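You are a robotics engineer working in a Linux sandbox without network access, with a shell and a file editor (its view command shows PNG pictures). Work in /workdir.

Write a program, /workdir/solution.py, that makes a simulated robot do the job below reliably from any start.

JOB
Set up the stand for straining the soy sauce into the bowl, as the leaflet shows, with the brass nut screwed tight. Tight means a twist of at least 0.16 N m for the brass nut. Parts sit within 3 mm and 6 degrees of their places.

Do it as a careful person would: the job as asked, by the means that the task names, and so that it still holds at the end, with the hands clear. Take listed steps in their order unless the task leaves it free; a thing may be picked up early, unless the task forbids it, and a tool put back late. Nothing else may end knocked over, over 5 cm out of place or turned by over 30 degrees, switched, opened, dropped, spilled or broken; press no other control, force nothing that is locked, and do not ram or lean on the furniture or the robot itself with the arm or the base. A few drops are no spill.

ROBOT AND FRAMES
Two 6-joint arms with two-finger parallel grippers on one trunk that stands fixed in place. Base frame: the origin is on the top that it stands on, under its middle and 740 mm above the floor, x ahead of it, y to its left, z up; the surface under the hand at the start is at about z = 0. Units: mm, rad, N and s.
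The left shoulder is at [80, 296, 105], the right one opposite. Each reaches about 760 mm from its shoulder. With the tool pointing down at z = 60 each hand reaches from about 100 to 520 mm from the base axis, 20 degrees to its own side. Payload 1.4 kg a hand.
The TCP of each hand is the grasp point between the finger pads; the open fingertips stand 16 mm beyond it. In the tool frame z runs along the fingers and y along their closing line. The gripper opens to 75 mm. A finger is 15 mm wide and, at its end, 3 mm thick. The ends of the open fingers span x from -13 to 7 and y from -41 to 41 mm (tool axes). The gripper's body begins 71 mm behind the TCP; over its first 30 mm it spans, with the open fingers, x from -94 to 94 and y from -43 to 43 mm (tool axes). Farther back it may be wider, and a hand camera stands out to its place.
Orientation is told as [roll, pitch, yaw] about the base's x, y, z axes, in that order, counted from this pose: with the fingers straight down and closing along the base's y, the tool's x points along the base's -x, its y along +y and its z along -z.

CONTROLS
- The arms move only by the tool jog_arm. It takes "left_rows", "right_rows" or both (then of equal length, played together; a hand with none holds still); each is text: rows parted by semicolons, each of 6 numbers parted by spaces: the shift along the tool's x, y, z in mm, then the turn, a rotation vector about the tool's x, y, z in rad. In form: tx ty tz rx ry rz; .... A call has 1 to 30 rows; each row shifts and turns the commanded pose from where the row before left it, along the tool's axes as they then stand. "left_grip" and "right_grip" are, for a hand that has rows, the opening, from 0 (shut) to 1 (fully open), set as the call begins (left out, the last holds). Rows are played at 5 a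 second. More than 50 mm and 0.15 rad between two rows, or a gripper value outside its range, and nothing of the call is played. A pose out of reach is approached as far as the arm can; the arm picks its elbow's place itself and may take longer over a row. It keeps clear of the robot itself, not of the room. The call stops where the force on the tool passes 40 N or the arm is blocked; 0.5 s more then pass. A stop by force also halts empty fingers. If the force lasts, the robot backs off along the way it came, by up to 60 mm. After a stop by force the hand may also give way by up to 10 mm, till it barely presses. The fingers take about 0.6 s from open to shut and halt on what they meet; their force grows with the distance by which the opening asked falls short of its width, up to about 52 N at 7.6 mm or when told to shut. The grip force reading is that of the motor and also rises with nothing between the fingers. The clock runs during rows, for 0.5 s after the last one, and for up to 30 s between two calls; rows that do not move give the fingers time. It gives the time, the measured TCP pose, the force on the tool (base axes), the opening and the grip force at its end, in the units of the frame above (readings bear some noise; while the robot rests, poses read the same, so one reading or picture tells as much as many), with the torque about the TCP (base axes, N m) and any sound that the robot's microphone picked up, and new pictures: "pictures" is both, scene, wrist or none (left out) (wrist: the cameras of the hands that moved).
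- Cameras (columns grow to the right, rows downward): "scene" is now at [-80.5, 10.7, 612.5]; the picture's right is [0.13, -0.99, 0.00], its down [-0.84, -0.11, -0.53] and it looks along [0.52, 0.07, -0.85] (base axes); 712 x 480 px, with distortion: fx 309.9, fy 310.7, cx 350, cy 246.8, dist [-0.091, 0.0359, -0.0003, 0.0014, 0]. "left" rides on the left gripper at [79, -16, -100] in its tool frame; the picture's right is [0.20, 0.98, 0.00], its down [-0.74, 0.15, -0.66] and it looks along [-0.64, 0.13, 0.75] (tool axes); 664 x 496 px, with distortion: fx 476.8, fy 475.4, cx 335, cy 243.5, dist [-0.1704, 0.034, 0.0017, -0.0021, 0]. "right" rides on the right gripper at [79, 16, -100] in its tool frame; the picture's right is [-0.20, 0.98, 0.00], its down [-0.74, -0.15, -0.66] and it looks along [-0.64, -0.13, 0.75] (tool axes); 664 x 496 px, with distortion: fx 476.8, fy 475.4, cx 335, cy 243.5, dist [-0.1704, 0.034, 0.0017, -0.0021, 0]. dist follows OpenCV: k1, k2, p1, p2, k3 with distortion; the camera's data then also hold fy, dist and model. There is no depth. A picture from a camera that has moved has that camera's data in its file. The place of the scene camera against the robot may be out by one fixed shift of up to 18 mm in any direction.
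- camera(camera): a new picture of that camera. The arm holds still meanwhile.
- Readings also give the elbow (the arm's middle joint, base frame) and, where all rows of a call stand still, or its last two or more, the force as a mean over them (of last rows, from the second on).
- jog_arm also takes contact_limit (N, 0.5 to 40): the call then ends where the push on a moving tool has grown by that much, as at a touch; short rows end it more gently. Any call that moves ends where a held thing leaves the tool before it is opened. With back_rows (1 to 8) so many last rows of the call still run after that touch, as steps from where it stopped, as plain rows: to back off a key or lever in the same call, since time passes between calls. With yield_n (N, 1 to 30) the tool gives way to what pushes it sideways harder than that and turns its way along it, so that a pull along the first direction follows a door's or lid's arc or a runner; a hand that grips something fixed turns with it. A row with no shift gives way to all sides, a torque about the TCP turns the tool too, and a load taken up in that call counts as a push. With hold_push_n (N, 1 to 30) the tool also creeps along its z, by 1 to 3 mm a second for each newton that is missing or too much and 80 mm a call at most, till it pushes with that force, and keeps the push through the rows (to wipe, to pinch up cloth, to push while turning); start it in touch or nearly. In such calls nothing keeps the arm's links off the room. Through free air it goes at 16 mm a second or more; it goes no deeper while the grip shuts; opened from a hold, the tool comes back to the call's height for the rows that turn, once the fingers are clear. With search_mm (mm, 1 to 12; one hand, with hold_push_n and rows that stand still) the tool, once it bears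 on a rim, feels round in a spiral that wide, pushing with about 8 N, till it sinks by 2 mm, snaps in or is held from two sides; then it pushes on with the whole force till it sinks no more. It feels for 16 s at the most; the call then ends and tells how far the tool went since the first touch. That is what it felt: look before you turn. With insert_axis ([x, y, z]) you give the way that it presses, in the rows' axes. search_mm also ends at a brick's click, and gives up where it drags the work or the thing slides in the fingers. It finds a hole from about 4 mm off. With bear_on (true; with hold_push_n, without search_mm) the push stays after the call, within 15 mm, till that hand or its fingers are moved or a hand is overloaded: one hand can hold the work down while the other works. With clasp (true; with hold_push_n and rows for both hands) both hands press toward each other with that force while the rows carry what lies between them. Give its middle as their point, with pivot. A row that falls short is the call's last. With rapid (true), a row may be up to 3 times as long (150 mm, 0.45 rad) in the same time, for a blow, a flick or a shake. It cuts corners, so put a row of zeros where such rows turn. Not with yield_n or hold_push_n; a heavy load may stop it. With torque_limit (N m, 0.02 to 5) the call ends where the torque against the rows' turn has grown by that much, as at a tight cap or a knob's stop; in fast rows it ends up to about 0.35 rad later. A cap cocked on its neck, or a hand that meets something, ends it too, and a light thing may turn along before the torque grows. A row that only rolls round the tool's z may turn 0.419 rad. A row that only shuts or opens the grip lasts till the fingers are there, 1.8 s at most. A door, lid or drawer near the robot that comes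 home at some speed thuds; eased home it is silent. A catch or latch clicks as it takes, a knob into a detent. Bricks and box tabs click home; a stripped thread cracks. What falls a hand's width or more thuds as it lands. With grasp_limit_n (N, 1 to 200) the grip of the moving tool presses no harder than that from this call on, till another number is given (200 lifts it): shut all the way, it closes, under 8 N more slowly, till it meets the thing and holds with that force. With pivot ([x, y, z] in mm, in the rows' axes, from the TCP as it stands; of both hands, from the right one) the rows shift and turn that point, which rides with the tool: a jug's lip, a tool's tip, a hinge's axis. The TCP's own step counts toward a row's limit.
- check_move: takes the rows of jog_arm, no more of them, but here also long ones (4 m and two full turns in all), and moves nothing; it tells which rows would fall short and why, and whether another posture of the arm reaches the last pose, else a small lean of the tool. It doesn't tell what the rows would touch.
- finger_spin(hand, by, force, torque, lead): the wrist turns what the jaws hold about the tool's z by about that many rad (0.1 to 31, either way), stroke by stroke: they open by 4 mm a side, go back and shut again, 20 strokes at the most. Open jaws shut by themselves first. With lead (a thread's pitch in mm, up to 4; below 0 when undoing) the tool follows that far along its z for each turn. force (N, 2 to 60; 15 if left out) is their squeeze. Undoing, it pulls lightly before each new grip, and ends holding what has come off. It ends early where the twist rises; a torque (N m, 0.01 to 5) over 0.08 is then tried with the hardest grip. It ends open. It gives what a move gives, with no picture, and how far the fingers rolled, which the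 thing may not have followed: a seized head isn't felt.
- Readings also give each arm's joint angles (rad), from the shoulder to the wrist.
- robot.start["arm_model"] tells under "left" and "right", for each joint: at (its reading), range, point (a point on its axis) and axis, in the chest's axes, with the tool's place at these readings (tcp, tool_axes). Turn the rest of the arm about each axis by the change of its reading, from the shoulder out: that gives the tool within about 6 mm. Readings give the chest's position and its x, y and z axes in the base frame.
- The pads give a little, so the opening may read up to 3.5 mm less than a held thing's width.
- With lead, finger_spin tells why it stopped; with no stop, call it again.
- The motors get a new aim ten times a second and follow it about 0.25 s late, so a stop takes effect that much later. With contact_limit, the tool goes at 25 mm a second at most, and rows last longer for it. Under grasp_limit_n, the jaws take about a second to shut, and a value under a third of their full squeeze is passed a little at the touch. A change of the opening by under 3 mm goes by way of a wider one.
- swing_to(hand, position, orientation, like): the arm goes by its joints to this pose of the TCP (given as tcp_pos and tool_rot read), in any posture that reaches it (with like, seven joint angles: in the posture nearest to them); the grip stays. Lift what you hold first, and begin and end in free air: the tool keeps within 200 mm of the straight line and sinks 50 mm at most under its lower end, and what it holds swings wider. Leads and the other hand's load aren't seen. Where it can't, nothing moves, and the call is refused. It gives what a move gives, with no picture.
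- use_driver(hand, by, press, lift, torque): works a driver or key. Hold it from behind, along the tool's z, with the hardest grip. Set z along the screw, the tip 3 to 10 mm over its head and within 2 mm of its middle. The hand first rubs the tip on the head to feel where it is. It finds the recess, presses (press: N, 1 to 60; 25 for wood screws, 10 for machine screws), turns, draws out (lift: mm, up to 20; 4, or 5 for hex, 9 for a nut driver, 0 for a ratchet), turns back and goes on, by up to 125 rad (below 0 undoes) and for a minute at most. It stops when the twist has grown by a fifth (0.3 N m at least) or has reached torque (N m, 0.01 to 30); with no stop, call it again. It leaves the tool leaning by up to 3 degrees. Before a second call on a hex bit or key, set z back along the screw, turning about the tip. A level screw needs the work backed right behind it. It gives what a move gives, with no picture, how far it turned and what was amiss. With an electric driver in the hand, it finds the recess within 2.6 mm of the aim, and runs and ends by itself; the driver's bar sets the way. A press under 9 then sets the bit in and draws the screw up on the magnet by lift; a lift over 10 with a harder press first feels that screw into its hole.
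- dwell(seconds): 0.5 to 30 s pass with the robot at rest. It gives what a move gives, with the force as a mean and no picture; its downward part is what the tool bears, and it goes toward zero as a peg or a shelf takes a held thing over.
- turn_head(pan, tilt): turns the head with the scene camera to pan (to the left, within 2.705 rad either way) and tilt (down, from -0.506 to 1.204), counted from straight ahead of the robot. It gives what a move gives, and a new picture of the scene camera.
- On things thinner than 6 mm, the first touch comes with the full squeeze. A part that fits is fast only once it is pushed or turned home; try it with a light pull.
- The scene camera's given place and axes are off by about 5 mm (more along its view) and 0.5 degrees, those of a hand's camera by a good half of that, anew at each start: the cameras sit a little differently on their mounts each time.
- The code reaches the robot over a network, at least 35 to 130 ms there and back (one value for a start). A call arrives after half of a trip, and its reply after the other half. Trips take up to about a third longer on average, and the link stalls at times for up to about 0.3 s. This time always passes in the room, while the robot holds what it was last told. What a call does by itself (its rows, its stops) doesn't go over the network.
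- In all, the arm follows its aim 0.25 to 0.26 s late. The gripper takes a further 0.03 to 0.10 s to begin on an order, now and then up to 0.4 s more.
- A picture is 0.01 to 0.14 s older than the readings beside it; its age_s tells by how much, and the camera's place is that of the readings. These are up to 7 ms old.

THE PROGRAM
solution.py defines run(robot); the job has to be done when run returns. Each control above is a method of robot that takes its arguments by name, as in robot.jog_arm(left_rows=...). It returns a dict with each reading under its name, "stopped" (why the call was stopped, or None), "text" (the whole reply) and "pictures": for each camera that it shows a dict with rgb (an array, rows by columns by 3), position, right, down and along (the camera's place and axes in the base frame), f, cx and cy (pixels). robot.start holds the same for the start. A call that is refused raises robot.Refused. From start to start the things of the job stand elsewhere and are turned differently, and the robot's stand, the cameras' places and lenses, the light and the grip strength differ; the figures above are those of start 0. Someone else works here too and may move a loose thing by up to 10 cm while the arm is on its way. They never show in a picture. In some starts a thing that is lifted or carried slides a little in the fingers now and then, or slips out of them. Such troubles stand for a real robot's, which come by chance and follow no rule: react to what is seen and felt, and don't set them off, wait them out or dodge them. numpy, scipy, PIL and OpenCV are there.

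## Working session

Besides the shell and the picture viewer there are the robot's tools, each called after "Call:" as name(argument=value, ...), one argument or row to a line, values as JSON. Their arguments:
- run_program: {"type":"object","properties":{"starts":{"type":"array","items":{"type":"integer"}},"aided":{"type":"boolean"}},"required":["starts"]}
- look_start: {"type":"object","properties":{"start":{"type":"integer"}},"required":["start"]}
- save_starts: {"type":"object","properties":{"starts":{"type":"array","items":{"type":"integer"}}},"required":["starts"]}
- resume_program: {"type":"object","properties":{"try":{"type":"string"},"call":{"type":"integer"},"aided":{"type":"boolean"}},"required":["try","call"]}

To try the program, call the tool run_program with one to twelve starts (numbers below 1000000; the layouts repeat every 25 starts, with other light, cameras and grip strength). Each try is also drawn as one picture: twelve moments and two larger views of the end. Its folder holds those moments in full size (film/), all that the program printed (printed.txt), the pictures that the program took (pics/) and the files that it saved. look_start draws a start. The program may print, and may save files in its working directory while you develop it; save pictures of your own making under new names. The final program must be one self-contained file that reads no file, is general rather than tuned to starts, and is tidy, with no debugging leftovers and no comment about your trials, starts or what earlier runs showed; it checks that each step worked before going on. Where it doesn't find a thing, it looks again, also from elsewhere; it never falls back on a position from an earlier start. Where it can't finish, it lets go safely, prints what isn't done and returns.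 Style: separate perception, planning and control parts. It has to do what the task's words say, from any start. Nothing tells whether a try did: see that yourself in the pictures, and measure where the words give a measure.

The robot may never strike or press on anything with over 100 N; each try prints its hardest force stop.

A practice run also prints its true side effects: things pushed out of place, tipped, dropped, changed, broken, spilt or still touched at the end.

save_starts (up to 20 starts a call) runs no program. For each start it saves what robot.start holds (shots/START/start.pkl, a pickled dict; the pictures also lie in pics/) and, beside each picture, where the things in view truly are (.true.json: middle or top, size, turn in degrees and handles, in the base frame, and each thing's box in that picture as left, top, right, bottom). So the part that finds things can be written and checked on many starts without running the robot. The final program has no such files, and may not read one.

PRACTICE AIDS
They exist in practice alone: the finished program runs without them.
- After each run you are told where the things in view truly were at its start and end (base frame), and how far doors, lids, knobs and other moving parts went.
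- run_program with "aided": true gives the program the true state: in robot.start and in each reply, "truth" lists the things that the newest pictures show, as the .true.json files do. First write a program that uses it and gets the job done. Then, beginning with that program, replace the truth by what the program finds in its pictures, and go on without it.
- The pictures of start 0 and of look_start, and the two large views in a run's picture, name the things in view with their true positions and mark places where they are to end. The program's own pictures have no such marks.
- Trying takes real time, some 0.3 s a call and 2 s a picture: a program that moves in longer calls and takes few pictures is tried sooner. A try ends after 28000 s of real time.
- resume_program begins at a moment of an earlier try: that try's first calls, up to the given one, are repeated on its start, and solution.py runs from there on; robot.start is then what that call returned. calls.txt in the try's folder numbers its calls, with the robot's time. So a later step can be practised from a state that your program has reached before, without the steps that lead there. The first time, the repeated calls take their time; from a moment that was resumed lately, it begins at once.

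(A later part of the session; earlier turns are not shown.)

```bash
cd /workdir; cat src/00_head.py src/10_geometry.py src/20_robot.py src/25_kit.py
```

```text
"""Set up the straining stand as its leaflet shows.

Units are mm, rad, N and s; poses are 4 x 4 matrices.  The file has these parts:

  models      geometry, the shapes of the kit and the robot's own build
  perception  finds things by fitting their outlines to pictures, and learns
              from the same fits where the arms and cameras truly are
  planning    grips, regrasps, viewpoints and collision-free paths
  control     moves the soft, rubbing joints to where a plan wants them
  the job     the leaflet's steps, each checked before the next begins
"""
import itertools
from contextlib import suppress
from dataclasses import dataclass
from functools import cached_property, lru_cache

import cv2
import numpy as np
from scipy.linalg import block_diag
from scipy.sparse.csgraph import dijkstra
from scipy.spatial import ConvexHull
from scipy.spatial.transform import Rotation
# =============================================================================
# Models: geometry
# =============================================================================

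X, Y, Z = 0, 1, 2
UP = np.array([0.0, 0.0, 1.0])
RANDOM = np.random.default_rng(0)


class Setback(Exception):
    """Something did not go as planned; the caller may look again and retry."""


def shift(x, y, z):
    """Poses that shift by the given amounts."""
    offset = np.stack(np.broadcast_arrays(x, y, z), -1)
    pose = np.tile(np.eye(4), offset.shape[:-1] + (1, 1))
    pose[..., :3, 3] = offset
    return pose


def turn(axis, angle):
    """Poses that turn about a coordinate axis."""
    i, j = (axis + 1) % 3, (axis + 2) % 3
    pose = np.tile(np.eye(4), np.shape(angle) + (1, 1))
    pose[..., i, i] = pose[..., j, j] = np.cos(angle)
    pose[..., j, i] = np.sin(angle)
    pose[..., i, j] = -np.sin(angle)
    return pose


def circle(count):
    """Evenly spaced turns about z."""
    return turn(Z, np.arange(count) * 2 * np.pi / count)


def products(*factors):
    """Every product of one pose from each factor, as a flat array."""
    result = np.eye(4)[None]
    for factor in factors:
        result = (result[:, None] @ np.reshape(factor, (1, -1, 4, 4))).reshape(-1, 4, 4)
    return result


def inverse(pose):
    result = pose.copy()
    result[..., :3, :3] = np.swapaxes(pose[..., :3, :3], -1, -2)
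    result[..., :3, 3:] = -result[..., :3, :3] @ pose[..., :3, 3:]
    return result


def apply(pose, points):
    """Points (n x 3) as carried by one pose or by each of many."""
    return points @ np.swapaxes(pose[..., :3, :3], -1, -2) + pose[..., None, :3, 3]


def from_step(step):
    """The pose for a step: a shift and a rotation vector."""
    step = np.asarray(step, float)
    pose = shift(step[..., 0], step[..., 1], step[..., 2])
    rotation = Rotation.from_rotvec(step[..., 3:].reshape(-1, 3))
    pose[..., :3, :3] = rotation.as_matrix().reshape(step.shape[:-1] + (3, 3))
    return pose


def to_step(pose):
    rotation = Rotation.from_matrix(pose[..., :3, :3].reshape(-1, 3, 3))
    return np.concatenate([pose[..., :3, 3], rotation.as_rotvec().reshape(pose.shape[:-2] + (3,))], -1)


def adjoint(pose):
    """Carries a small step from a pose's own axes to the axes it is given in."""
    result = np.zeros((6, 6))
    result[:3, :3] = result[3:, 3:] = pose[:3, :3]
    result[:3, 3:] = np.cross(pose[:3, 3], pose[:3, :3].T).T
    return result


def norm(vectors):
    return np.linalg.norm(vectors, axis=-1)


def unit(vectors):
    return vectors / np.maximum(norm(vectors), 1e-12)[..., None]


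def tilt_of(pose):
    """The angle between a pose's z and the vertical."""
    return np.arccos(np.clip(pose[..., 2, 2], -1, 1))


def spread(shift_sd, turn_sd):
    """The covariance of a step with these standard deviations."""
    return np.diag(np.r_[np.broadcast_to(shift_sd, 3), np.broadcast_to(turn_sd, 3)] ** 2.0)


def carried(pose, covariance):
    """The covariance of a step in a pose's own axes, as it reads in the axes that the pose is given in."""
    return adjoint(pose) @ covariance @ adjoint(pose).T


def segment_distance(points, start, end):
    """Distance of points from line segments (broadcast against each other)."""
    along = end - start
    share = ((points - start) * along).sum(-1) / np.maximum((along * along).sum(-1), 1e-9)
    return norm(points - start - np.clip(share, 0, 1)[..., None] * along)


class Piece:
    """A closed triangle mesh with a colour and, if it is an obstacle, a distance function."""

    def __init__(self, vertices, faces, colour=None, distance=None):
        self.vertices, self.faces, self.colour, self.distance = vertices, faces, colour, distance

    def moved(self, pose):
        back = inverse(pose)
        return Piece(apply(pose, self.vertices), self.faces, self.colour,
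                     lambda points: self.distance(apply(back, points)))


def skin(rings):
    """Vertices and faces that join a closed series of counter-clockwise rings."""
    vertices, index = np.unique(np.round(np.reshape(rings, (-1, 3)), 6) + 0.0, axis=0, return_inverse=True)
    a = index.reshape(np.shape(rings)[:2])
    b, c, d = np.roll(a, -1, 1), np.roll(a, (-1, -1), (0, 1)), np.roll(a, -1, 0)
    faces = np.stack([a, b, c, a, c, d], -1).reshape(-1, 3)
    return vertices, faces[(faces != np.roll(faces, 1, 1)).all(1)]


def lathe(profile, colour=None, sides=40):
    """A solid of revolution from a counter-clockwise (radius, height) loop; square with 4 sides."""
    profile = np.array(profile, float)
    angles = (np.arange(sides) + 0.5) * 2 * np.pi / sides
    corner = np.sqrt(2) if sides == 4 else 1.0
    rings = [np.c_[r * corner * np.cos(angles), r * corner * np.sin(angles), np.full(sides, z)] for r, z in profile]

    low, high, cell = np.array([0, profile[:, 1].min() - 40]), profile.max(0) + 40, 0.5
    grid = np.stack(np.meshgrid(*[np.arange(a, b, cell) for a, b in zip(low, high)], indexing="ij"), -1)
    edges = [(a, b) for a, b in zip(profile, np.roll(profile, -1, 0)) if a[0] or b[0]]
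    table = np.min([segment_distance(grid, a, b) for a, b in edges], 0)
    inside = np.zeros(table.shape, np.uint8)
    cv2.fillPoly(inside, [np.round((profile - low) / cell)[:, ::-1].astype(np.int32)], 1)
    table[inside > 0] *= -1

    def distance(points):
        radius = np.abs(points[:, :2]).max(1) if sides == 4 else np.hypot(points[:, 0], points[:, 1])
        place = (np.c_[radius, points[:, 2]] - low) / cell + 0.5
        within = np.clip(place, 0, np.array(table.shape) - 1)
        return table[tuple(within.astype(int).T)] + cell * norm(place - within)

    return Piece(*skin(rings), colour, distance)


def tube(outer, inner, bottom, top, colour=None, sides=40):
    return lathe([(inner, bottom), (outer, bottom), (outer, top), (inner, top)], colour, sides)


def box(low, high, colour=None):
    middle, half = np.add(low, high) / 2, np.subtract(high, low) / 2
    corners = np.array([(1, 1), (-1, 1), (-1, -1), (1, -1)])
    rings = [middle + half * np.c_[corners * size, np.full(4, z)] for size, z in [(0, -1), (1, -1), (1, 1), (0, 1)]]

    def distance(points):
        beyond = np.abs(points - middle) - half
        return norm(np.maximum(beyond, 0)) + np.minimum(beyond.max(1), 0)

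    return Piece(*skin(rings), colour, distance)


def wire(start, end, height, radius):
    """A level piece of round wire between two points of the x-y plane."""
    a, b = np.r_[start, height], np.r_[end, height]
    side = unit(np.cross(UP, b - a))
    angles = np.arange(12)[:, None] * np.pi / 6
    ring = radius * (np.cos(angles) * side + np.sin(angles) * UP)
    return Piece(*skin([a + 0 * ring, a + ring, b + ring, b + 0 * ring]), None,
                 lambda points: segment_distance(points, a, b) - radius)


class Solid:
    """A rigid shape made of pieces: its outline for the cameras, its bulk for the planner."""

    def __init__(self, *pieces):
        self.pieces = pieces
        starts = np.cumsum([0] + [len(piece.vertices) for piece in pieces])
        self.vertices = np.vstack([piece.vertices for piece in pieces])
        self.faces = np.vstack([piece.faces + start for piece, start in zip(pieces, starts)])
        self.colours = np.concatenate([[piece.colour or ""] * len(piece.faces) for piece in pieces])
        corners = self.vertices[self.faces]
        crossed = np.cross(corners[:, 1] - corners[:, 0], corners[:, 2] - corners[:, 0])
        self.normals, self.areas = unit(crossed), norm(crossed) / 2
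        ends = np.sort(np.stack([self.faces, np.roll(self.faces, -1, 1)], -1).reshape(-1, 2), 1)
        order = np.lexsort(ends.T)
        neighbours = (order // 3).reshape(-1, 2)
        flatness = (self.normals[neighbours[:, 0]] * self.normals[neighbours[:, 1]]).sum(1)
        bent = flatness < 0.99999
        self.edges, self.neighbours, self.creased = ends[order[::2]][bent], neighbours[bent], flatness[bent] < 0.8
        self.outward = self.normals[self.neighbours].sum(1) / np.maximum(1 + flatness[bent], 0.7)[:, None]
        self.low, self.high = self.vertices.min(0), self.vertices.max(0)
        self.corners = np.array(list(itertools.product(*zip(self.low, self.high))))
        self.middle = (self.low + self.high) / 2
        self.radius = norm(self.vertices - self.middle).max()

    def distance(self, points):
        """Signed distance of points, in the solid's own axes, from its surface."""
        return np.min([piece.distance(points) for piece in self.pieces], 0)

    def scatter(self, count):
        """Points spread evenly over the surface, and the faces they lie on."""
        faces = np.searchsorted(np.cumsum(self.areas), (np.arange(count) + 0.5) * self.areas.sum() / count)
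        weights = np.random.default_rng(0).dirichlet(np.ones(3), count)
        return (self.vertices[self.faces[faces]] * weights[..., None]).sum(1), faces

    @cached_property
    def patches(self):
        """Sample points of the coloured faces: places, normals, colours and the area each stands for."""
        points, faces = self.scatter(300)
        keep = self.colours[faces] != ""
        return points[keep], self.normals[faces[keep]], self.colours[faces[keep]], self.areas.sum() / 300

    @cached_property
    def cloud(self):
        """Some hundred surface points that stand for the solid when it is carried."""
        points = np.vstack([self.vertices, self.scatter(2000)[0]])
        chosen, nearest = [0], norm(points - points[0])
        while len(chosen) < 140:
            chosen.append(nearest.argmax())
            nearest = np.minimum(nearest, norm(points - points[chosen[-1]]))
        return points[chosen]

    def facing(self, eye):
        """Which faces look toward a point given in the solid's axes."""
        return ((eye - self.vertices[self.faces[:, 0]]) * self.normals).sum(1) > 0

    def hides(self, pose, points):
        """Which points lie behind the solid; pose and points are in a camera's axes."""
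        middle = apply(pose, self.middle[None])[0]
        hidden = segment_distance(middle, np.zeros(3), points) < self.radius
        if hidden.any():
            corners = apply(pose, self.vertices)[self.faces[self.facing(inverse(pose)[:3, 3])]]
            duals = np.cross(np.roll(corners, -1, 1), np.roll(corners, -2, 1))
            volumes = (duals[:, 0] * corners[:, 0]).sum(1)
            duals = (duals[abs(volumes) > 1e-3] / volumes[abs(volumes) > 1e-3, None, None]).astype(np.float32)
            rays = points[hidden].astype(np.float32)
            a, b, c = (rays @ duals[:, i].T for i in range(3))
            behind = a + b + c > 1 + 0.4 / norm(rays)[:, None]
            hidden[hidden] = ((a >= 0) & (b >= 0) & (c >= 0) & behind).any(1)
        return hidden

    def outline(self, pose, angle_step):
        """Points along the contours that a camera would see, with the ways along and outward; in the solid's axes."""
        facing = self.facing(inverse(pose)[:3, 3])[self.neighbours]
        shown = (facing[:, 0] != facing[:, 1]) | (self.creased & facing[:, 0])
        edges = self.edges[shown]
        ends = apply(pose, self.vertices)[edges]
        middles = ends.mean(1)
        lengths = norm(np.cross(ends[:, 1] - ends[:, 0], unit(middles))) / np.maximum(norm(middles), 60) / angle_step
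        total = np.cumsum(lengths)
        marks = np.arange(0.5, lengths.sum())
        index = np.searchsorted(total, marks)
        start, end = self.vertices[edges[index, 0]], self.vertices[edges[index, 1]]
        points = end - (end - start) * ((total[index] - marks) / lengths[index])[:, None]
        return points, unit(end - start), self.outward[shown][index]
# =============================================================================
# Models: the robot
# =============================================================================

SIDES = {"left": 1, "right": -1}
FULL_OPENING = 75.0
DOWN = turn(Y, np.pi)

UPPER_ARM, FOREARM, FOREARM_RISE, WRIST, SHOULDER = 264.0, 245.0, 60.0, 74.0, 20.0
JOINT_AXES = [Z, Y, Y, Y, Z, X]
JOINT_PLACES = [np.eye(4), shift(SHOULDER, 0, 0), shift(0, 0, UPPER_ARM) @ turn(Y, -np.pi / 2),
                shift(FOREARM, 0, FOREARM_RISE), shift(WRIST, 0, 0), np.eye(4)]
WRIST_TO_TOOL = turn(Y, np.pi / 2) @ shift(44, 0, 166.3)
JOINT_LOW = np.array([-2.58, -1.535, 0.035, -1.535, -1.535, -2.059])
JOINT_HIGH = np.array([2.58, 2.059, 3.054, 1.535, 1.535, 2.059])
LINK_MASSES = np.array([0.1, 1.47, 0.98, 0.47, 0.36, 0.6])
LINK_MIDDLES = np.array([(0, 0, 0), (0, 0, 132), (122, 0, 55), (55, 0, 50), (35, 0, 0), (85, 0, -5)], float)
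GRAVITY = 9.81
PARKED = np.array([0.0, -0.6, 1.45, 0.7, 0.0, 0.0])

ARM_FEET = {side: shift(60, 300 * sign, 105) for side, sign in SIDES.items()}
FOOT = Solid(box((-42, -104, 0), (42, 104, 22)), tube(45, 0, 22, 95))
CAMERA_MOUNTS = {"left": from_step([78.8, -16.4, -100.1, -0.5995, -0.4880, 1.3035]),
                 "right": from_step([78.8, 16.4, -100.1, -0.5150, -0.6324, 1.6897])}

# Cross-sections of a finger in tool axes: z, front x, back x, inner y, outer y (from the pad's plane).
FINGER = np.array([(15.8, 6.4, -2.8, 0.2, 2.4), (14.8, 6.8, -4.9, 0.1, 2.9), (0.0, 6.7, -18.5, 0.3, 5.5),
                   (-11.9, 6.9, -29.2, 1.0, 7.6), (-25.0, 7.0, -41.0, 1.75, 12.9), (-38.0, 7.2, -53.2, 2.6, 18.3),
                   (-53.8, 6.4, -92.2, 3.2, 25.3), (-62.0, 7.7, -94.0, 3.2, 25.0)])

# Spheres that enclose the arm's links: link, centre, radius.
ARM_SPHERES = ([(0, (0, 0, -80), 45), (0, (0, 0, -40), 45), (0, (20, 0, 0), 52)]
               + [(1, (0, 0, z), 42) for z in (60, 110, 160, 210)] + [(2, (0, 0, 0), 55), (2, (20, 0, 50), 52)]
               + [(2, (x, 0, 58), 38) for x in (70, 115, 160, 205)]
               + [(3, (0, 0, 0), 48), (3, (35, 0, 40), 45), (3, (74, 0, 48), 45), (4, (0, 0, 0), 42)])
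LINK_INDEX, LINK_CENTRES, LINK_RADII = (np.array(column) for column in zip(*ARM_SPHERES))
# Capsules for the robot's fixed parts: two ends and a radius.
MAST = [((0, 0, 0), (0, 0, 10), 52), ((0, 0, 0), (-60, 0, 560), 36), ((-60, 0, 590), (-60, 0, 640), 90)]


def link_poses(joints):
    """The poses of the six links in the axes of the arm's foot, for one posture or many."""
    poses = [np.eye(4)]
    for index, (axis, place) in enumerate(zip(JOINT_AXES, JOINT_PLACES)):
        poses.append(poses[-1] @ place @ turn(axis, joints[..., index]))
    return np.stack(poses[1:], -3)


def link_centres(links):
    """The centres of the spheres round an arm with these link poses."""
    return apply(links[..., LINK_INDEX, :, :], LINK_CENTRES[:, None])[..., 0, :]


def tool_pose(joints):
    return link_poses(joints)[..., 5, :, :] @ WRIST_TO_TOOL


def tool_slopes(joints):
    """The step of the tool, in its own axes, for each joint's turn."""
    return to_step(inverse(tool_pose(joints)) @ tool_pose(joints + 1e-5 * np.eye(6))).T / 1e-5


def read_tool(reply, side):
    pose = shift(*reply[side + "_tcp_pos"])
    pose[:3, :3] = Rotation.from_euler("xyz", reply[side + "_tool_rot"]).as_matrix()
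    return pose @ DOWN


def read_joints(reply, side):
    """An arm's six joint angles, each about its link's own axis, sharpened by the finer reading of the tool."""
    q, sign = reply[side + "_joint angles"], SIDES[side]
    joints = np.array([-sign * q[0], q[1], q[3], q[4], sign * (q[5] - np.pi / 2), -sign * q[6]])
    slopes = 0.0007 * tool_slopes(joints)
    error = to_step(inverse(ARM_FEET[side] @ tool_pose(joints)) @ read_tool(reply, side))
    return joints + 0.0007 * slopes.T @ np.linalg.solve(slopes @ slopes.T + spread(0.12, 0.0012), error)


def solve_joints(tool):
    """The elbow-up posture for tool poses in the axes of the arm's foot; NaN where out of reach."""
    wrist = tool @ inverse(WRIST_TO_TOOL)
    yaw = np.arctan2(wrist[..., 1, 3], wrist[..., 0, 3])
    local = turn(Z, -yaw) @ wrist
    pitch = np.arctan2(-local[..., 2, 0], local[..., 0, 0])
    out = local[..., 0, 3] - SHOULDER - WRIST * np.cos(pitch)
    up = local[..., 2, 3] + WRIST * np.sin(pitch)
    lower = np.hypot(FOREARM, FOREARM_RISE)
    cosine = (out ** 2 + up ** 2 - UPPER_ARM ** 2 - lower ** 2) / (2 * UPPER_ARM * lower)
    bend = np.arccos(np.where(abs(cosine) < 1, cosine, np.nan))
    shoulder = np.arctan2(out, up) - np.arctan2(lower * np.sin(bend), UPPER_ARM + lower * np.cos(bend))
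    elbow = bend + np.arctan2(FOREARM_RISE, FOREARM)
    return np.stack([yaw, shoulder, elbow, pitch - shoulder - elbow + np.pi / 2,
                     np.arcsin(np.clip(local[..., 1, 0], -1, 1)), np.arctan2(-local[..., 1, 2], local[..., 1, 1])], -1)


def joint_axes(links):
    return np.stack([links[..., index, :3, axis] for index, axis in enumerate(JOINT_AXES)], -2)


def joint_torques(joints, link, point, force):
    """The torques (N m) that a force at a point of a link puts on the joints."""
    links = link_poses(joints)
    levers = apply(links[..., link, :, :], np.reshape(point, (1, 3))) - links[..., :3, 3]
    return (np.cross(levers, force) * joint_axes(links)).sum(-1) * (np.arange(6) <= link) / 1000


def weight_torques(joints):
    """The torques that the arm's own weight puts on its joints."""
    return sum(joint_torques(joints, link, middle, -GRAVITY * mass * UP)
               for link, (middle, mass) in enumerate(zip(LINK_MIDDLES, LINK_MASSES)))


def tool_torques(joints, point, force):
    """The joint torques for a force (base axes) at a point given in tool axes."""
    return joint_torques(joints, 5, apply(WRIST_TO_TOOL, np.reshape(point, (1, 3))), force)


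def finger_solid(opening):
    """Both fingers as the hand's camera sees them."""
    rings = [[(back, outer, z), (front, outer, z), (front, inner, z), (back, inner, z)]
             for z, front, back, inner, outer in FINGER]
    caps = [np.tile(np.mean(rings[i], 0), (4, 1)) for i in (0, -1)]
    vertices, faces = skin(np.array([caps[0], *rings, caps[1]]) + (0, opening / 2, 0))
    return Solid(Piece(vertices, faces), Piece(vertices * (1, -1, 1), faces[:, ::-1]))


@lru_cache(maxsize=None)
def hand_spheres(side, opening):
    """Spheres (centres in tool axes, radii) that cover a hand, or either hand if side is None."""
    finger = []
    for z in (16, 12, 7, 1, -6, -14, -22, -30, -38, -46, -54, -62):
        front, back, inner, outer = (np.interp(-z, -FINGER[:, 0], FINGER[:, i]) for i in range(1, 5))
        back -= 8 * np.exp(-((z + 42) / 12) ** 2)
        layers = np.linspace(inner, outer, 2 if z > -30 else 3) + opening / 2
        across = np.linspace(back, front, 3 + int((front - back) / 14))
        finger += [(x, y, z, np.interp(-z, (0, 60), (0, 2.5))) for x in across for y in layers
                   if y in layers[[0, -1]] or x in across[[0, -1]]]
    rack = [(x, y, -75, 13) for x in np.linspace(-88, 0, 7) for y in np.linspace(-36, 36, 5)]
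    rack += [(x, y * (opening / 2 + 15), -70, 12) for x in np.linspace(-88, 0, 6) for y in (-1, 1)]
    body = [(-44, 0, -105, 38), (-44, 0, -135, 38), (-88, 10, -92, 22), (-88, -10, -92, 22)]
    for sign in [SIDES[side]] if side else SIDES.values():
        body += [(x, -x / 5 * sign, -104, 12) for x in (0, 20, 40, 60)] + [(81, -17 * sign, -101, 25)]
    spheres = np.vstack([finger, np.multiply(finger, (1, -1, 1, 1)), rack, body])
    return spheres[:, :3], spheres[:, 3]
# =============================================================================
# Models: the kit and the other things on the table
# =============================================================================

ROUND, SQUARE, PLAIN = circle(24), circle(4), circle(1)
SOCKET_X, RING_REACH, BASE_HEIGHT, BOARD_HEIGHT = 70.0, 105.0, 20.0, 8.0
POST_HOLDER = shift(85, -85, BOARD_HEIGHT)


@dataclass(eq=False)
class Kind:
    """What is known beforehand about one kind of thing."""
    solid: Solid
    symmetry: np.ndarray          # poses that leave it looking the same
    rests: tuple = (np.eye(4),)   # ways it can lie on a flat top, the usual one first
    width: float = 0.0            # between the jaws; 0 for things that are never picked up
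    pinches: np.ndarray = None    # where the jaws take it: poses with y along their closing line
    mass: float = 0.0
    balance: tuple = (0, 0, 0)    # its centre of mass
    stands: bool = True           # whether it can safely be set down the usual way
    lean: float = np.pi           # how far the fingers may lean from its axis

    @property
    def colour(self):
        """The colour by which it is sought."""
        return self.solid.colours[self.solid.colours != ""][-1]

    def centre(self, pose):
        return apply(pose, np.array([self.balance], float))[..., 0, :]

    @cached_property
    def resting_poses(self):
        """The ways it can lie with its centre over the origin, in steps of heading; the usual way first."""
        groups = []
        for rest in self.rests:
            x, y, _ = self.centre(rest)
            lying = shift(-x, -y, -apply(rest, self.solid.vertices)[:, 2].min()) @ rest
            repeats = np.sum(self.symmetry[:, 2, 2] > 0.99) if abs(rest[2, 2]) > 0.9999 else 1
            headings = circle(24)[:24 // repeats] if self.width else turn(Z, np.linspace(-0.3, 0.3, 9))
            groups.append(headings @ lying)
        return groups


def leaned(*degrees):
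    return [turn(Y, np.radians(angle)) for angle in degrees]


def across(heights, directions=PLAIN):
    """Pinches straight across a part's axis."""
    return products(shift(0, 0, heights), directions)


def cup_handle():
    half = np.array([(28, 1.5), (44, 1.5), (58, 9.3), (77, 9.3), (84.5, 1.5)])
    loop = np.vstack([half, half[::-1] * (1, -1)])
    return [wire(a, b, 42, 1.1) for a, b in zip(loop, loop[1:])]


BASE = Kind(Solid(
    box((-105, -75, 0), (105, 75, BASE_HEIGHT), "slate"),
    lathe([(8.3, 20), (16, 20), (16, 59), (10.1, 59), (8.3, 57.2)], sides=4).moved(shift(SOCKET_X, 0, 0)),
    tube(39.2, 35.6, 20, 23.1).moved(shift(SOCKET_X - RING_REACH, 0, 0))), PLAIN)
GREEN_BOARD = Kind(Solid(
    box((-130, -130, 0), (130, 130, BOARD_HEIGHT), "pale green"),
    tube(14, 8.3, 0, 26, sides=4).moved(POST_HOLDER)), PLAIN)
BLUE_BOARD = Kind(Solid(
    box((-130, -130, 0), (130, 130, BOARD_HEIGHT), "blue"),
    tube(12, 6.5, BOARD_HEIGHT, 32).moved(shift(75, 70, 0))), PLAIN)
LEAFLET = Kind(Solid(box((0, -210, 0), (3, 210, 297), "white").moved(shift(-97, 0, 6) @ turn(Y, 0.52))), PLAIN)
TUB = Kind(Solid(
    box((-120, -95, 0), (120, 95, 70)),
    lathe([(0, 70), (60, 70), (45, 115), (0, 130)], "teal", 12)), circle(2))

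BOWL = Kind(
    Solid(lathe([(0, 0), (32.9, 0), (39.3, 7), (42.8, 14), (45.6, 24), (48.2, 41.7), (44.9, 41.7), (42.8, 24),
                 (39.5, 14.5), (34.3, 8), (26, 5.2), (0, 5.2)], "white"),
          lathe([(46.3, 35.5), (47.4, 35.5), (47.85, 38.55), (46.7, 38.55)])),
    ROUND, leaned(0, 180), 4.0, products(shift(0, 45.2, (27, 31)), turn(X, -0.15), circle(2)),
    0.10, (0, 0, 16), lean=0.55)
POST = Kind(
    Solid(lathe([(0, 0), (8, 0), (8, 40), (11, 40), (11, 86), (7, 86), (7, 189), (4, 192), (0, 192)], "steel", 4),
          lathe([(0, 192), (3.8, 192), (3.8, 209), (3, 210), (0, 210)], sides=16)),
    SQUARE, leaned(0, 87.5), 14.0, across(range(105, 176, 14)), 0.12, (0, 0, 85), stands=False)
RING_ARM = Kind(
    Solid(tube(13, 7.3, 0, 44, "black", 4),
          tube(33.2, 25.3, 0, 5, "black").moved(shift(-RING_REACH, 0, 0)),
          box((-74, -8.9, 0), (-12, 8.9, 4.99), "black")),
    PLAIN, [np.eye(4), turn(Y, np.radians(163))] + [turn(Y, 0.19) @ turn(X, side * np.pi / 2) for side in (1, -1)],
    26.0, across((22, 28, 34), SQUARE), 0.07, (-38, 0, 13))
FUNNEL = Kind(
    Solid(lathe([(3, 0), (5.9, 0), (5.9, 27.3), (24.4, 51.4), (24.4, 59.2), (29, 59.2), (29, 77.4), (26.7, 77.4),
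                 (26.7, 62.3), (23.6, 62.3), (23.2, 52), (3, 28)], "steel")),
    ROUND, leaned(0, 69, 180), 58.0, across((68, 71)), 0.05, (0, 0, 55), stands=False)
DISC = Kind(
    Solid(tube(25.2, 21.4, 0, 3.2, "steel"),
          lathe([(0, 1), (21.4, 1), (21.4, 1.5), (3, 1.5), (3, 18), (0, 18)], "steel"),
          lathe([(0, 17.8), (6.8, 17.8), (6.8, 30.3), (0, 30.3)], "red", 20)),
    ROUND, leaned(0, 124), 13.6, across((21, 24)), 0.02, (0, 0, 7))
SPACER = Kind(
    Solid(tube(12, 7.4, 0, 20, "red", 4)),
    products(SQUARE, [np.eye(4), shift(0, 0, 20) @ turn(Y, np.pi)]), leaned(0, 90),
    24.0, across((7, 10, 13)), 0.01, (0, 0, 10))
NUT = Kind(
    Solid(lathe([(4.3, 0), (8.9, 0), (8.9, 5.1), (14.9, 5.1), (14.9, 16.9), (4.3, 16.9)], "yellow", 32)),
    ROUND, leaned(0, 35, 90, 180), 29.4, across((9, 11, 13)), 0.06, (0, 0, 10))
CUP = Kind(
    Solid(lathe([(0, 0), (24.3, 0), (24.3, 26.1), (29.1, 26.1), (29.1, 44.3), (26.8, 44.3), (26.8, 29),
                 (23.6, 29), (23.0, 2.5), (0, 2.5)], "steel"), *cup_handle()),
    PLAIN, leaned(0, 180) + [turn(X, side * 1.39) for side in (1, -1)], 58.2, across((35, 38), ROUND),
    0.05, (4, 0, 24))
BASKET = Kind(
    Solid(lathe([(0, 0), (24.9, 0), (24.9, 33.6), (22.4, 33.6), (22.4, 2.5), (0, 2.5)], "green")),
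    ROUND, leaned(0, 90, 180), 49.8, across((18, 25, 28)), 0.02, (0, 0, 14))

FURNITURE = {"base": BASE, "green board": GREEN_BOARD, "blue board": BLUE_BOARD, "leaflet": LEAFLET, "tub": TUB}
FLAT_SOLIDS = (GREEN_BOARD.solid, BLUE_BOARD.solid, BASE.solid)


@dataclass
class Step:
    """One step of the leaflet: a part goes straight down onto its seat."""
    part: str
    kind: Kind
    host: str            # the thing that carries it
    seat: np.ndarray     # its pose in the host's axes
    travel: float        # from first touch to the seat
    play: tuple          # how far it may sit off its seat: sideways, in tilt and in heading
    mouth: float = 0.0   # the height, in the part's axes, of the edge that touches first
    thread: float = 0.0  # the last of its travel, down which it has to be screwed

    @property
    def bearing(self):
        """The pose of that edge on the seat, in the host's axes."""
        return self.seat @ shift(0, 0, self.mouth)


STEPS = [
    Step("bowl", BOWL, "base", shift(SOCKET_X - RING_REACH, 0, BASE_HEIGHT), 4, (2.2, 0.005, 0.1)),
    Step("post", POST, "base", shift(SOCKET_X, 0, BASE_HEIGHT), 39, (0.3, 0.012, 0.03)),
    Step("lower arm", RING_ARM, "post", shift(0, 0, 86), 124, (0.3, 0.012, 0.04)),
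    Step("funnel", FUNNEL, "lower arm", shift(-RING_REACH, 0, 5 - 59.2), 59, (0.9, 0.01, 0.1), 51),
    Step("gauze disc", DISC, "funnel", shift(0, 0, 62.3), 15, (1.5, 0.01, 0.1)),
    Step("spacer", SPACER, "post", shift(0, 0, 130), 80, (0.4, 0.01, 0.05)),
    Step("upper arm", RING_ARM, "post", shift(0, 0, 150), 60, (0.3, 0.012, 0.04)),
    Step("nut", NUT, "post", shift(0, 0, 194), 16, (0.4, 0.02, 0.1), thread=7.5),
    Step("cup", CUP, "upper arm", shift(-RING_REACH, 0, 5 - 26.1) @ turn(Z, -np.pi / 2), 26, (1.0, 0.01, 0.05)),
    Step("basket", BASKET, "cup", shift(0, 0, 29), 15, (1.9, 0.01, 0.1)),
]
```

```bash
cd /workdir; cat src/30_view.py src/32_fit.py src/34_belief.py
```

```text
# =============================================================================
# Perception: pictures
# =============================================================================

def ramp(values, zero, one):
    return np.clip((values - zero) / (one - zero), 0, 1)


class View:
    """One picture with its lens: projection, edges and colours."""

    def __init__(self, picture):
        self.picture, self.rgb = picture, picture["rgb"]
        self.size = np.array(self.rgb.shape[1::-1])
        self.focal = np.array([picture["f"], picture["fy"]])
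        self.centre = np.array([picture["cx"], picture["cy"]])
        self.distortion = np.array(picture["dist"], float)
        self.told_pose = shift(*picture["position"])
        self.told_pose[:3, :3] = Rotation.from_matrix(
            np.array([picture["right"], picture["down"], picture["along"]]).T).as_matrix()
        self.smooth = 16 * np.sqrt(cv2.GaussianBlur(self.rgb.astype(np.float32), (0, 0), 0.7) + 8)
        self.covered = np.zeros(self.rgb.shape[:2], bool)
        self.white = np.ones(3, np.float32)
        self.colour_maps = {}

    def project(self, points):
        flat = points[..., :2] / np.maximum(points[..., 2:], 1e-3)
        square = np.minimum((flat * flat).sum(-1, keepdims=True), 2.2)
        k1, k2, p1, p2, k3 = self.distortion
        bent = (flat * (1 + square * (k1 + square * (k2 + square * k3)))
                + 2 * flat[..., :1] * flat[..., 1:] * [p1, p2] + (square + 2 * flat * flat) * [p2, p1])
        return bent * self.focal + self.centre

    def rays(self, pixels):
        matrix = np.array([[self.focal[0], 0, self.centre[0]], [0, self.focal[1], self.centre[1]], [0, 0, 1]])
        flat = cv2.undistortPointsIter(np.array(pixels, float).reshape(-1, 1, 2), matrix, self.distortion,
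                                       None, None, (cv2.TERM_CRITERIA_COUNT, 20, 0))[:, 0]
        return np.c_[flat, np.ones(len(flat))]

    def lookup(self, image, pixels):
        index = np.clip(np.round(pixels), 0, self.size - 1).astype(int)
        return image[index[..., 1], index[..., 0]]

    def shows(self, points, border=4):
        """Which points (camera axes) fall on the uncovered picture."""
        pixels = self.project(points)
        return ((norm(points[:, :2]) < 1.48 * points[:, 2]) & (points[:, 2] > 20) & (pixels > border).all(1)
                & (pixels < self.size - 1 - border).all(1) & ~self.lookup(self.covered, pixels))

    def silhouette(self, solid, pose, grow=0):
        """The pixels that a solid covers, widened by some pixels."""
        mask = np.zeros(self.covered.shape, np.uint8)
        corners = apply(pose, solid.vertices)[solid.faces[solid.facing(inverse(pose)[:3, 3])]]
        corners = corners[(corners[..., 2] > 10).all(1)]
        rims = corners[:, :, None] + (np.roll(corners, -1, 1) - corners)[:, :, None] * np.arange(3)[:, None] / 3
        for polygon in np.clip(self.project(rims.reshape(-1, 9, 3)), -4000, 4000):
            cv2.fillPoly(mask, [np.round(polygon).astype(np.int32)], 1)
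        return cv2.dilate(mask, cv2.getStructuringElement(cv2.MORPH_ELLIPSE, (2 * grow + 1,) * 2)) > 0

    def contour(self, pose, points, directions):
        """Pixels and normals of contour points, and how a step of the pose moves each pixel."""
        seen = apply(pose, points)
        pixels = self.project(seen)
        gradients = (self.project(seen[:, None] + 0.01 * pose[:3, :3].T) - pixels[:, None]) / 0.01
        tangents = unit((gradients * directions[..., None]).sum(1))
        gradients = np.swapaxes(gradients, 1, 2)
        motion = np.concatenate([gradients, np.cross(points[:, None], gradients)], 2)
        return pixels, np.c_[tangents[:, 1], -tangents[:, 0]], motion

    def edges(self, pixels, normals, reach):
        """The four clearest edges across each normal: their offsets, and strengths from 0 to 1."""
        offsets = np.arange(-reach - 1, reach + 1.25, 0.5)
        centres = pixels[:, None] + offsets[:, None] * normals[:, None]
        tangents = np.c_[-normals[:, 1], normals[:, 0]]
        grid = centres[:, None] + np.array([-1.5, 0, 1.5])[:, None, None] * tangents[:, None, None]
        lines = cv2.remap(self.smooth, grid.reshape(-1, len(offsets), 2).astype(np.float32), None, cv2.INTER_CUBIC,
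                          borderMode=cv2.BORDER_REPLICATE).reshape(len(pixels), 3, -1, 3)
        mean = lines.mean(1)
        rise = norm(mean[:, 2:] - mean[:, :-2])
        before, here, after = rise[:, :-2], rise[:, 1:-1], rise[:, 2:]
        peak = (here >= before) & (here > after) & ~self.lookup(self.covered, centres[:, 2:-2])
        places = offsets[2:-2] + 0.25 * peak * (before - after) / np.minimum(before - 2 * here + after, -1e-6)
        clarity = peak * np.maximum(here - norm(lines[:, 2, 2:-2] - lines[:, 0, 2:-2]) * 2 / 3 - 0.8, 0)
        best = np.argsort(-clarity, 1)[:, :4]
        return np.take_along_axis(places, best, 1), np.take_along_axis(clarity / (clarity + 4), best, 1)

    @cached_property
    def edge_maps(self):
        """For eight directions, how well each pixel suits an edge with that normal."""
        dx, dy = (cv2.Sobel(self.smooth, cv2.CV_32F, i, 1 - i) / 8 for i in (1, 0))
        xx, xy, yy = (dx * dx).sum(2), (dx * dy).sum(2), (dy * dy).sum(2)
        clarity = np.maximum(np.sqrt(xx + yy) - 0.8, 0) * ~self.covered
        angle = np.arctan2(2 * xy, xx - yy) / 2
        maps = []
        for index in range(8):
            suited = (clarity / (clarity + 4) * np.cos(angle - index * np.pi / 8) ** 16).astype(np.float32)
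            suited = cv2.GaussianBlur(cv2.dilate(suited, np.ones((3, 3))), (0, 0), 1.5)
            maps.append(suited - cv2.GaussianBlur(suited, (0, 0), 10))
        return np.stack(maps, -1)

    def shrunk(self, factor):
        """The same view with fewer pixels."""
        size = tuple(np.round(self.size * factor).astype(int).tolist())
        scale = size / self.size
        (cx, cy), (f, fy) = (self.centre + 0.5) * scale - 0.5, self.focal * scale
        small = View(dict(self.picture, rgb=cv2.resize(self.rgb, size, interpolation=cv2.INTER_AREA),
                          f=f, fy=fy, cx=cx, cy=cy))
        small.covered = cv2.resize(self.covered.astype(np.uint8), size, interpolation=cv2.INTER_NEAREST) > 0
        small.white = self.white
        return small

    def daylight(self):
        """The camera's colour cast, taken from the bright things in this picture."""
        pixels = self.rgb[::4, ::4].reshape(-1, 3).astype(np.float32)
        pixels = pixels[pixels.max(1) < 250]
        bright = pixels[pixels.min(1) >= np.percentile(pixels.min(1), 70)]
        return np.median(bright / bright.mean(1, keepdims=True), 0)

    @cached_property
    def tints(self):
        """The channels divided by their mean, their range, and the brightness relative to the picture's."""
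        balanced = cv2.GaussianBlur(self.rgb.astype(np.float32), (0, 0), 0.6) / self.white
        level = balanced.mean(2)
        shares = np.moveaxis(balanced / (level + 6)[..., None], 2, 0)
        return *shares, np.ptp(shares, axis=0), level / np.percentile(level[~self.covered], 60)

    def colour(self, name):
        """How well each pixel suits a named colour, from 0 to 1."""
        if name not in self.colour_maps:
            self.colour_maps[name] = (COLOURS[name](*self.tints) * ~self.covered).astype(np.float32)
        return self.colour_maps[name]


COLOURS = {
    "red": lambda r, g, b, vivid, light: ramp(r - g, 0.5, 0.85) * ramp(g - b, 0.5, 0.35),
    "yellow": lambda r, g, b, vivid, light: ramp(g - b, 0.42, 0.62) * ramp(r - g, -0.1, 0.1),
    "green": lambda r, g, b, vivid, light: ramp(g - np.maximum(r, b), 0.3, 0.5),
    "pale green": lambda r, g, b, vivid, light: ramp(g - r, 0.14, 0.22) * ramp(g - b, 0.08, 0.16),
    "blue": lambda r, g, b, vivid, light: ramp(b - r, 0.22, 0.35) * ramp(b - g, 0.1, 0.18),
    "teal": lambda r, g, b, vivid, light: ramp(g - r, 0.3, 0.42) * ramp(abs(g - b), 0.16, 0.1),
    "wood": lambda r, g, b, vivid, light: ramp(r - g, 0.1, 0.17) * ramp(g - b, 0.1, 0.17) * ramp(light, 0.4, 0.55),
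    "white": lambda r, g, b, vivid, light: ramp(vivid, 0.22, 0.12) * ramp(light, 0.9, 1.15),
    "black": lambda r, g, b, vivid, light: ramp(vivid, 0.5, 0.3) * ramp(light, 0.45, 0.3),
    "slate": lambda r, g, b, vivid, light: ramp(vivid, 0.2, 0.1) * ramp(light, 0.9, 0.72),
    "steel": lambda r, g, b, vivid, light: ramp(vivid, 0.28, 0.16) * ramp(light, 0.15, 0.27) * ramp(light, 1.3, 1.0),
}
# =============================================================================
# Perception: fitting outlines to a picture
# =============================================================================

def visible_outline(view, solid, pose, others, spacing):
    """The contour points of a solid that neither it nor any other (solid, pose) hides."""
    outline = solid.outline(pose, spacing / view.focal[0])
    seen = apply(pose, outline[0])
    keep = view.shows(seen)
    for blocker, place in [(solid, pose), *others]:
        keep[keep] = ~blocker.hides(place, seen[keep])
    return [column[keep] for column in outline]


def direction_bins(normals):
    return np.round(np.arctan2(normals[:, 1], normals[:, 0]) * 8 / np.pi).astype(int) % 8


class Fit:
    """Moves some solids, within a joint Gaussian prior, till their outlines lie on a picture's edges.

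    Poses are in the camera's axes.  The result is `step` (six numbers a solid, in its own axes),
    the `information` that the picture holds on it, and each solid's `support`.
    """

    def __init__(self, view, solids, poses, prior, others=()):
        self.view, self.solids, self.start, self.prior, self.others = view, solids, poses, prior, list(others)
        self.step = np.zeros(len(prior))
        self.information = np.zeros_like(prior)
        self.support = np.zeros(len(solids))
        self.trace()

    @property
    def poses(self):
        return self.start @ from_step(self.step.reshape(-1, 6))

    @property
    def pull(self):
        """The slope of the picture's log likelihood at the starting poses."""
        return np.linalg.solve(self.prior, self.step) + self.information @ self.step

    def evidence(self, prior):
        """The log likelihood of the picture under another prior."""
        blend = np.eye(len(prior)) + self.information @ prior
        return 0.5 * (self.pull @ prior @ np.linalg.solve(blend, self.pull) - np.linalg.slogdet(blend)[1])

    def trace(self):
        """Pick the contour points that can be seen from the present poses."""
        placed = list(zip(self.solids, self.poses))
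        self.outlines = []
        for index, (solid, pose) in enumerate(placed):
            size = solid.radius * self.view.focal[0] / norm(apply(pose, solid.middle[None])[0])
            rest = placed[:index] + placed[index + 1:] + self.others
            self.outlines.append(visible_outline(self.view, solid, pose, rest, np.clip(size / 12, 2.5, 8)))
        self.counts = np.array([len(outline[0]) for outline in self.outlines])
        self.owners = np.repeat(np.arange(len(placed)), self.counts)

    def contours(self):
        parts = [self.view.contour(pose, *outline[:2]) for pose, outline in zip(self.poses, self.outlines)]
        pixels, normals, own_motion = (np.concatenate(column) for column in zip(*parts))
        motion = np.zeros((len(pixels), 2, len(self.solids), 6))
        motion[np.arange(len(pixels)), :, self.owners] = own_motion
        return pixels, normals, motion.reshape(len(pixels), 2, -1)

    def search(self):
        """Likely steps, found by random trials that close in on the best ones."""
        pixels, normals, motion = (array[::1 + len(self.owners) // 260] for array in self.contours())
        values, vectors = np.linalg.eigh(self.prior)
        root = vectors * np.sqrt(np.maximum(values, 0))
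        _, sizes, modes = np.linalg.svd((motion @ root).reshape(-1, len(root)), full_matrices=False)
        sizes = sizes[:10] / np.sqrt(len(pixels))
        basis = root @ modes[:10].T
        if sizes[0] < 1.5:
            return [self.step]
        moves = np.moveaxis(motion @ basis, (0, 1, 2), (2, 0, 1)).astype(np.float32)
        maps, bins, (width, height) = self.view.edge_maps.ravel(), direction_bins(normals), self.view.size

        def scores(trials):
            trials = trials.astype(np.float32)
            columns = np.clip(trials @ moves[0] + np.float32(pixels[:, 0] + 0.5), 0, width - 1).astype(np.int32)
            rows = np.clip(trials @ moves[1] + np.float32(pixels[:, 1] + 0.5), 0, height - 1).astype(np.int32)
            return maps[(rows * width + columns) * 8 + bins].sum(1) - 0.25 * (trials ** 2).sum(1)

        random = np.random.default_rng(0)
        batches = int(np.clip(np.prod(1 + sizes[:3]) / 100, 1, 10))
        trials = random.normal(size=(batches, 2000, len(sizes))) * 1.2
        marks = np.concatenate([scores(batch) for batch in trials])
        leaders = np.vstack([np.zeros(len(sizes)), trials.reshape(-1, len(sizes))[np.argsort(-marks)[:23]]])
        for reach in (4, 3, 2.5, 2, 1.5, 1):
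            jitter = random.normal(size=(len(leaders), 100, len(sizes))) * np.minimum(reach / sizes / 2, 0.8)
            jitter[:, 0] = 0
            trials = leaders[:, None] + jitter
            marks = scores(trials.reshape(-1, len(sizes))).reshape(len(leaders), -1)
            leaders = trials[np.arange(len(leaders)), marks.argmax(1)]
        chosen = []
        for leader in leaders[np.argsort(-marks.max(1))[:8]]:
            if len(chosen) < 3 and all(norm((leader - other) * sizes) > 3 for other in chosen):
                chosen.append(leader)
        return [basis @ leader for leader in chosen]

    def settle(self, widths):
        """Soft matching of contour points to nearby edges, with a shrinking capture width (pixels).

        Each solid may seem a little fatter or thinner than it is, so that thin things tell little of their distance.
        """
        if len(self.owners) < 8:
            return -np.inf
        size, stiffness = len(self.step), np.linalg.inv(self.prior)
        outward = np.vstack([outline[2] for outline in self.outlines])
        ranges = np.array([norm(apply(pose, solid.middle[None])[0]) for solid, pose in zip(self.solids, self.start)])
        firmness = np.diag(np.hypot(0.08, 0.2 * ranges / self.view.focal[0]) ** -2)
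        for width in widths:
            pixels, normals, motion = self.contours()
            slopes = (motion * normals[..., None]).sum(1)
            swelling = (slopes.reshape(len(slopes), -1, 6)[..., :3] * outward[:, None]).sum(2)
            slopes = np.c_[slopes, swelling]
            offsets, strengths = self.view.edges(pixels, normals, int(2.5 * width + 2))
            change = np.zeros(slopes.shape[1])
            for _ in range(3):
                likeness = strengths * np.exp(-0.5 * ((offsets - (slopes @ change)[:, None]) / width) ** 2)
                shares = likeness / (likeness.sum(1, keepdims=True) + 0.15)
                normal = slopes.T @ (slopes * shares.sum(1)[:, None]) / (1.5 * width) ** 2
                pull = slopes.T @ (shares * offsets).sum(1) / (1.5 * width) ** 2
                pull[:size] -= stiffness @ self.step
                change = np.linalg.solve(normal + block_diag(stiffness, firmness), pull)
            self.step = self.step + change[:size]
        shared = normal[:size, size:]
        self.information = normal[:size, :size] - shared @ np.linalg.solve(normal[size:, size:] + firmness, shared.T)
        hits = np.minimum(2 * likeness.max(1), 1)
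        self.support = np.bincount(self.owners, hits, len(self.solids)) / np.maximum(self.counts, 1)
        return hits.sum() - 0.5 * self.step @ stiffness @ self.step

    def solve(self, tries=3):
        if len(self.owners) < 8:
            return self
        starts = self.search()[:tries]
        if len(starts) > 1:
            results = []
            for self.step in starts:
                results.append((self.settle((2.0, 1.3, 0.9)), self.step))
            starts = [max(results, key=lambda result: result[0])[1]]
        self.step = starts[0]
        self.trace()
        self.settle((2.0, 1.4, 1.0))
        self.trace()
        self.settle((0.8, 0.6))
        return self
# =============================================================================
# Perception: what is believed about the arms, the cameras and the things
# =============================================================================

class Filter:
    """An extended Kalman filter whose state grows by blocks of six numbers."""

    def __init__(self):
        self.mean, self.covariance = np.zeros(0), np.zeros((0, 0))

    def add(self, covariance, mean=0.0):
        block = slice(len(self.mean), len(self.mean) + 6)
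        self.mean, self.covariance = np.pad(self.mean, (0, 6)), np.pad(self.covariance, (0, 6))
        self.fade(block, 0.0, covariance)
        self.mean[block] = mean
        return block

    def fade(self, block, kept, covariance):
        """Keep a share of what is known about a block, and fill up with fresh uncertainty."""
        self.mean[block] *= kept
        self.covariance[block] *= kept
        self.covariance[:, block] *= kept
        self.covariance[block, block] += (1 - kept ** 2) * covariance

    def linearise(self, poses_of):
        """Some poses at the present mean, and the slopes of their steps over the state."""
        size = len(self.mean)
        poses = poses_of(self.mean + 1e-5 * np.eye(size + 1, size, -1))
        return poses[0], to_step(inverse(poses[0]) @ poses[1:]).reshape(size, -1).T / 1e-5

    def absorb(self, poses_of, noise, fit):
        """Take in a fit that began from this filter's prediction."""
        before = self.mean
        for _ in range(3):
            poses, slopes = self.linearise(poses_of)
            prior = slopes @ self.covariance @ slopes.T + noise
            predicted = to_step(inverse(fit.start) @ poses).ravel() + slopes @ (before - self.mean)
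            blend = np.linalg.inv(np.eye(len(prior)) + fit.information @ prior)
            self.mean = before + self.covariance @ slopes.T @ blend @ (fit.pull - fit.information @ predicted)
        gain = self.covariance @ slopes.T
        self.covariance = self.covariance - gain @ blend @ fit.information @ gain.T
        self.covariance = (self.covariance + self.covariance.T) / 2


class Arm:
    """Where an arm and its camera truly are, given what its motors read."""
    STRAY = spread(0.6, 0.002)

    def __init__(self, belief, side):
        self.belief, self.side = belief, side
        self.foot = belief.add(spread(7, 0.012))
        self.offsets = belief.add(spread(0.015, 0.04))
        self.backlash = belief.add(spread(0.001, 0.001), (0.0047, 0.0009, 0.0005, 0.0008, 0.003, 0.003))
        self.flex = belief.add(spread(0.001, 0.003), (0, 0.0007, 0.001, 0.0075, 0.006, 0.003))
        self.mount = belief.add(spread((1.5, 1.5, 3), 0.004))
        self.stray = belief.add(self.STRAY)
        self.readings, self.lag, self.opening = np.zeros(6), np.zeros(6), FULL_OPENING
        self.load = None   # the body that it holds
        self.looks = 0     # pictures that have told where it truly is

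    def note(self, readings, lag, opening):
        """Take in new readings; lag tells from -1 to 1 on which side of its command each joint rests."""
        change = abs(readings - self.readings).max() / 0.3 + abs(lag - self.lag).mean() / 4
        self.belief.fade(self.stray, np.exp(-change), self.STRAY)
        self.readings, self.lag, self.opening = readings, lag, opening

    @property
    def play(self):
        return self.belief.mean[self.backlash]

    @property
    def posture(self):
        """The readings as they would be without play in the gears; plans are made in these terms."""
        return self.readings + self.play * self.lag

    def load_torques(self, joints):
        if self.load is None:
            return np.zeros_like(joints)
        balance = self.load.kind.centre(self.load.anchor)
        return tool_torques(joints, balance, -GRAVITY * self.load.kind.mass * UP)

    def bends(self, posture, state=None):
        """The true joint angles less the posture."""
        state = self.belief.mean if state is None else state
        return state[..., self.offsets] + state[..., self.flex] * (weight_torques(posture) + self.load_torques(posture))

    def base(self, state=None):
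        state = self.belief.mean if state is None else state
        return ARM_FEET[self.side] @ from_step(state[..., self.foot])

    def pose(self, state=None):
        """The true pose of the tool."""
        state = self.belief.mean if state is None else state
        joints = self.readings + state[..., self.backlash] * self.lag + self.bends(self.readings, state)
        return self.base(state) @ tool_pose(joints) @ from_step(state[..., self.stray])

    def lens(self, state=None):
        """The camera's pose in tool axes."""
        state = self.belief.mean if state is None else state
        return CAMERA_MOUNTS[self.side] @ from_step(state[..., self.mount])

    def camera(self, state=None):
        return self.pose(state) @ self.lens(state)

    def posture_for(self, tools):
        """The postures in which the tool would truly have these poses."""
        joints = solve_joints(inverse(self.base()) @ tools @ from_step(-self.belief.mean[self.stray]))
        return joints - self.bends(joints)

    def spheres(self, tool):
        """Centres and radii of spheres round the whole arm with its tool at a pose."""
        links = self.base() @ link_poses(solve_joints(inverse(self.base()) @ tool))
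        centres, radii = hand_spheres(self.side, round(self.opening))
        return np.vstack([link_centres(links), apply(tool, centres)]), np.r_[LINK_RADII, radii]


class Head:
    """Where the scene camera truly is, given where it is told to be."""
    STRAY = spread(0.3, 0.002)

    def __init__(self, belief):
        self.belief, self.told, self.looks = belief, np.eye(4), 0
        self.foot = belief.add(spread(8, 0.002))
        self.mount = belief.add(spread((3, 3, 5), 0.008))
        self.stray = belief.add(self.STRAY)

    def note(self, told):
        self.belief.fade(self.stray, np.exp(-norm(to_step(inverse(self.told) @ told)[3:]) / 0.1), self.STRAY)
        self.told = told

    def camera(self, state=None):
        state = self.belief.mean if state is None else state
        return from_step(state[..., self.foot]) @ self.told @ from_step(state[..., self.mount] + state[..., self.stray])


class Body:
    """A thing on the table, in a hand, or seated on another thing."""

    def __init__(self, belief, kind):
        self.belief, self.kind, self.solid = belief, kind, kind.solid
        self.block = belief.add(np.eye(6))
        self.carrier, self.anchor = None, np.eye(4)
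        self.slip = None   # the covariance of a sudden move on its carrier
        self.trusted = False

    def put(self, carrier, pose, covariance, slip=None):
        """Forget what was known: the thing is near this pose in its carrier's axes (None: the table's)."""
        self.carrier, self.anchor, self.slip = carrier, pose, slip
        self.belief.fade(self.block, 0.0, covariance)

    def loosen(self, share=1.0):
        """Allow for a share of a slip."""
        self.belief.covariance[self.block, self.block] += share ** 2 * self.slip

    def relative(self, state=None):
        state = self.belief.mean if state is None else state
        return self.anchor @ from_step(state[..., self.block])

    def pose(self, state=None):
        return self.relative(state) if self.carrier is None else self.carrier.pose(state) @ self.relative(state)
```

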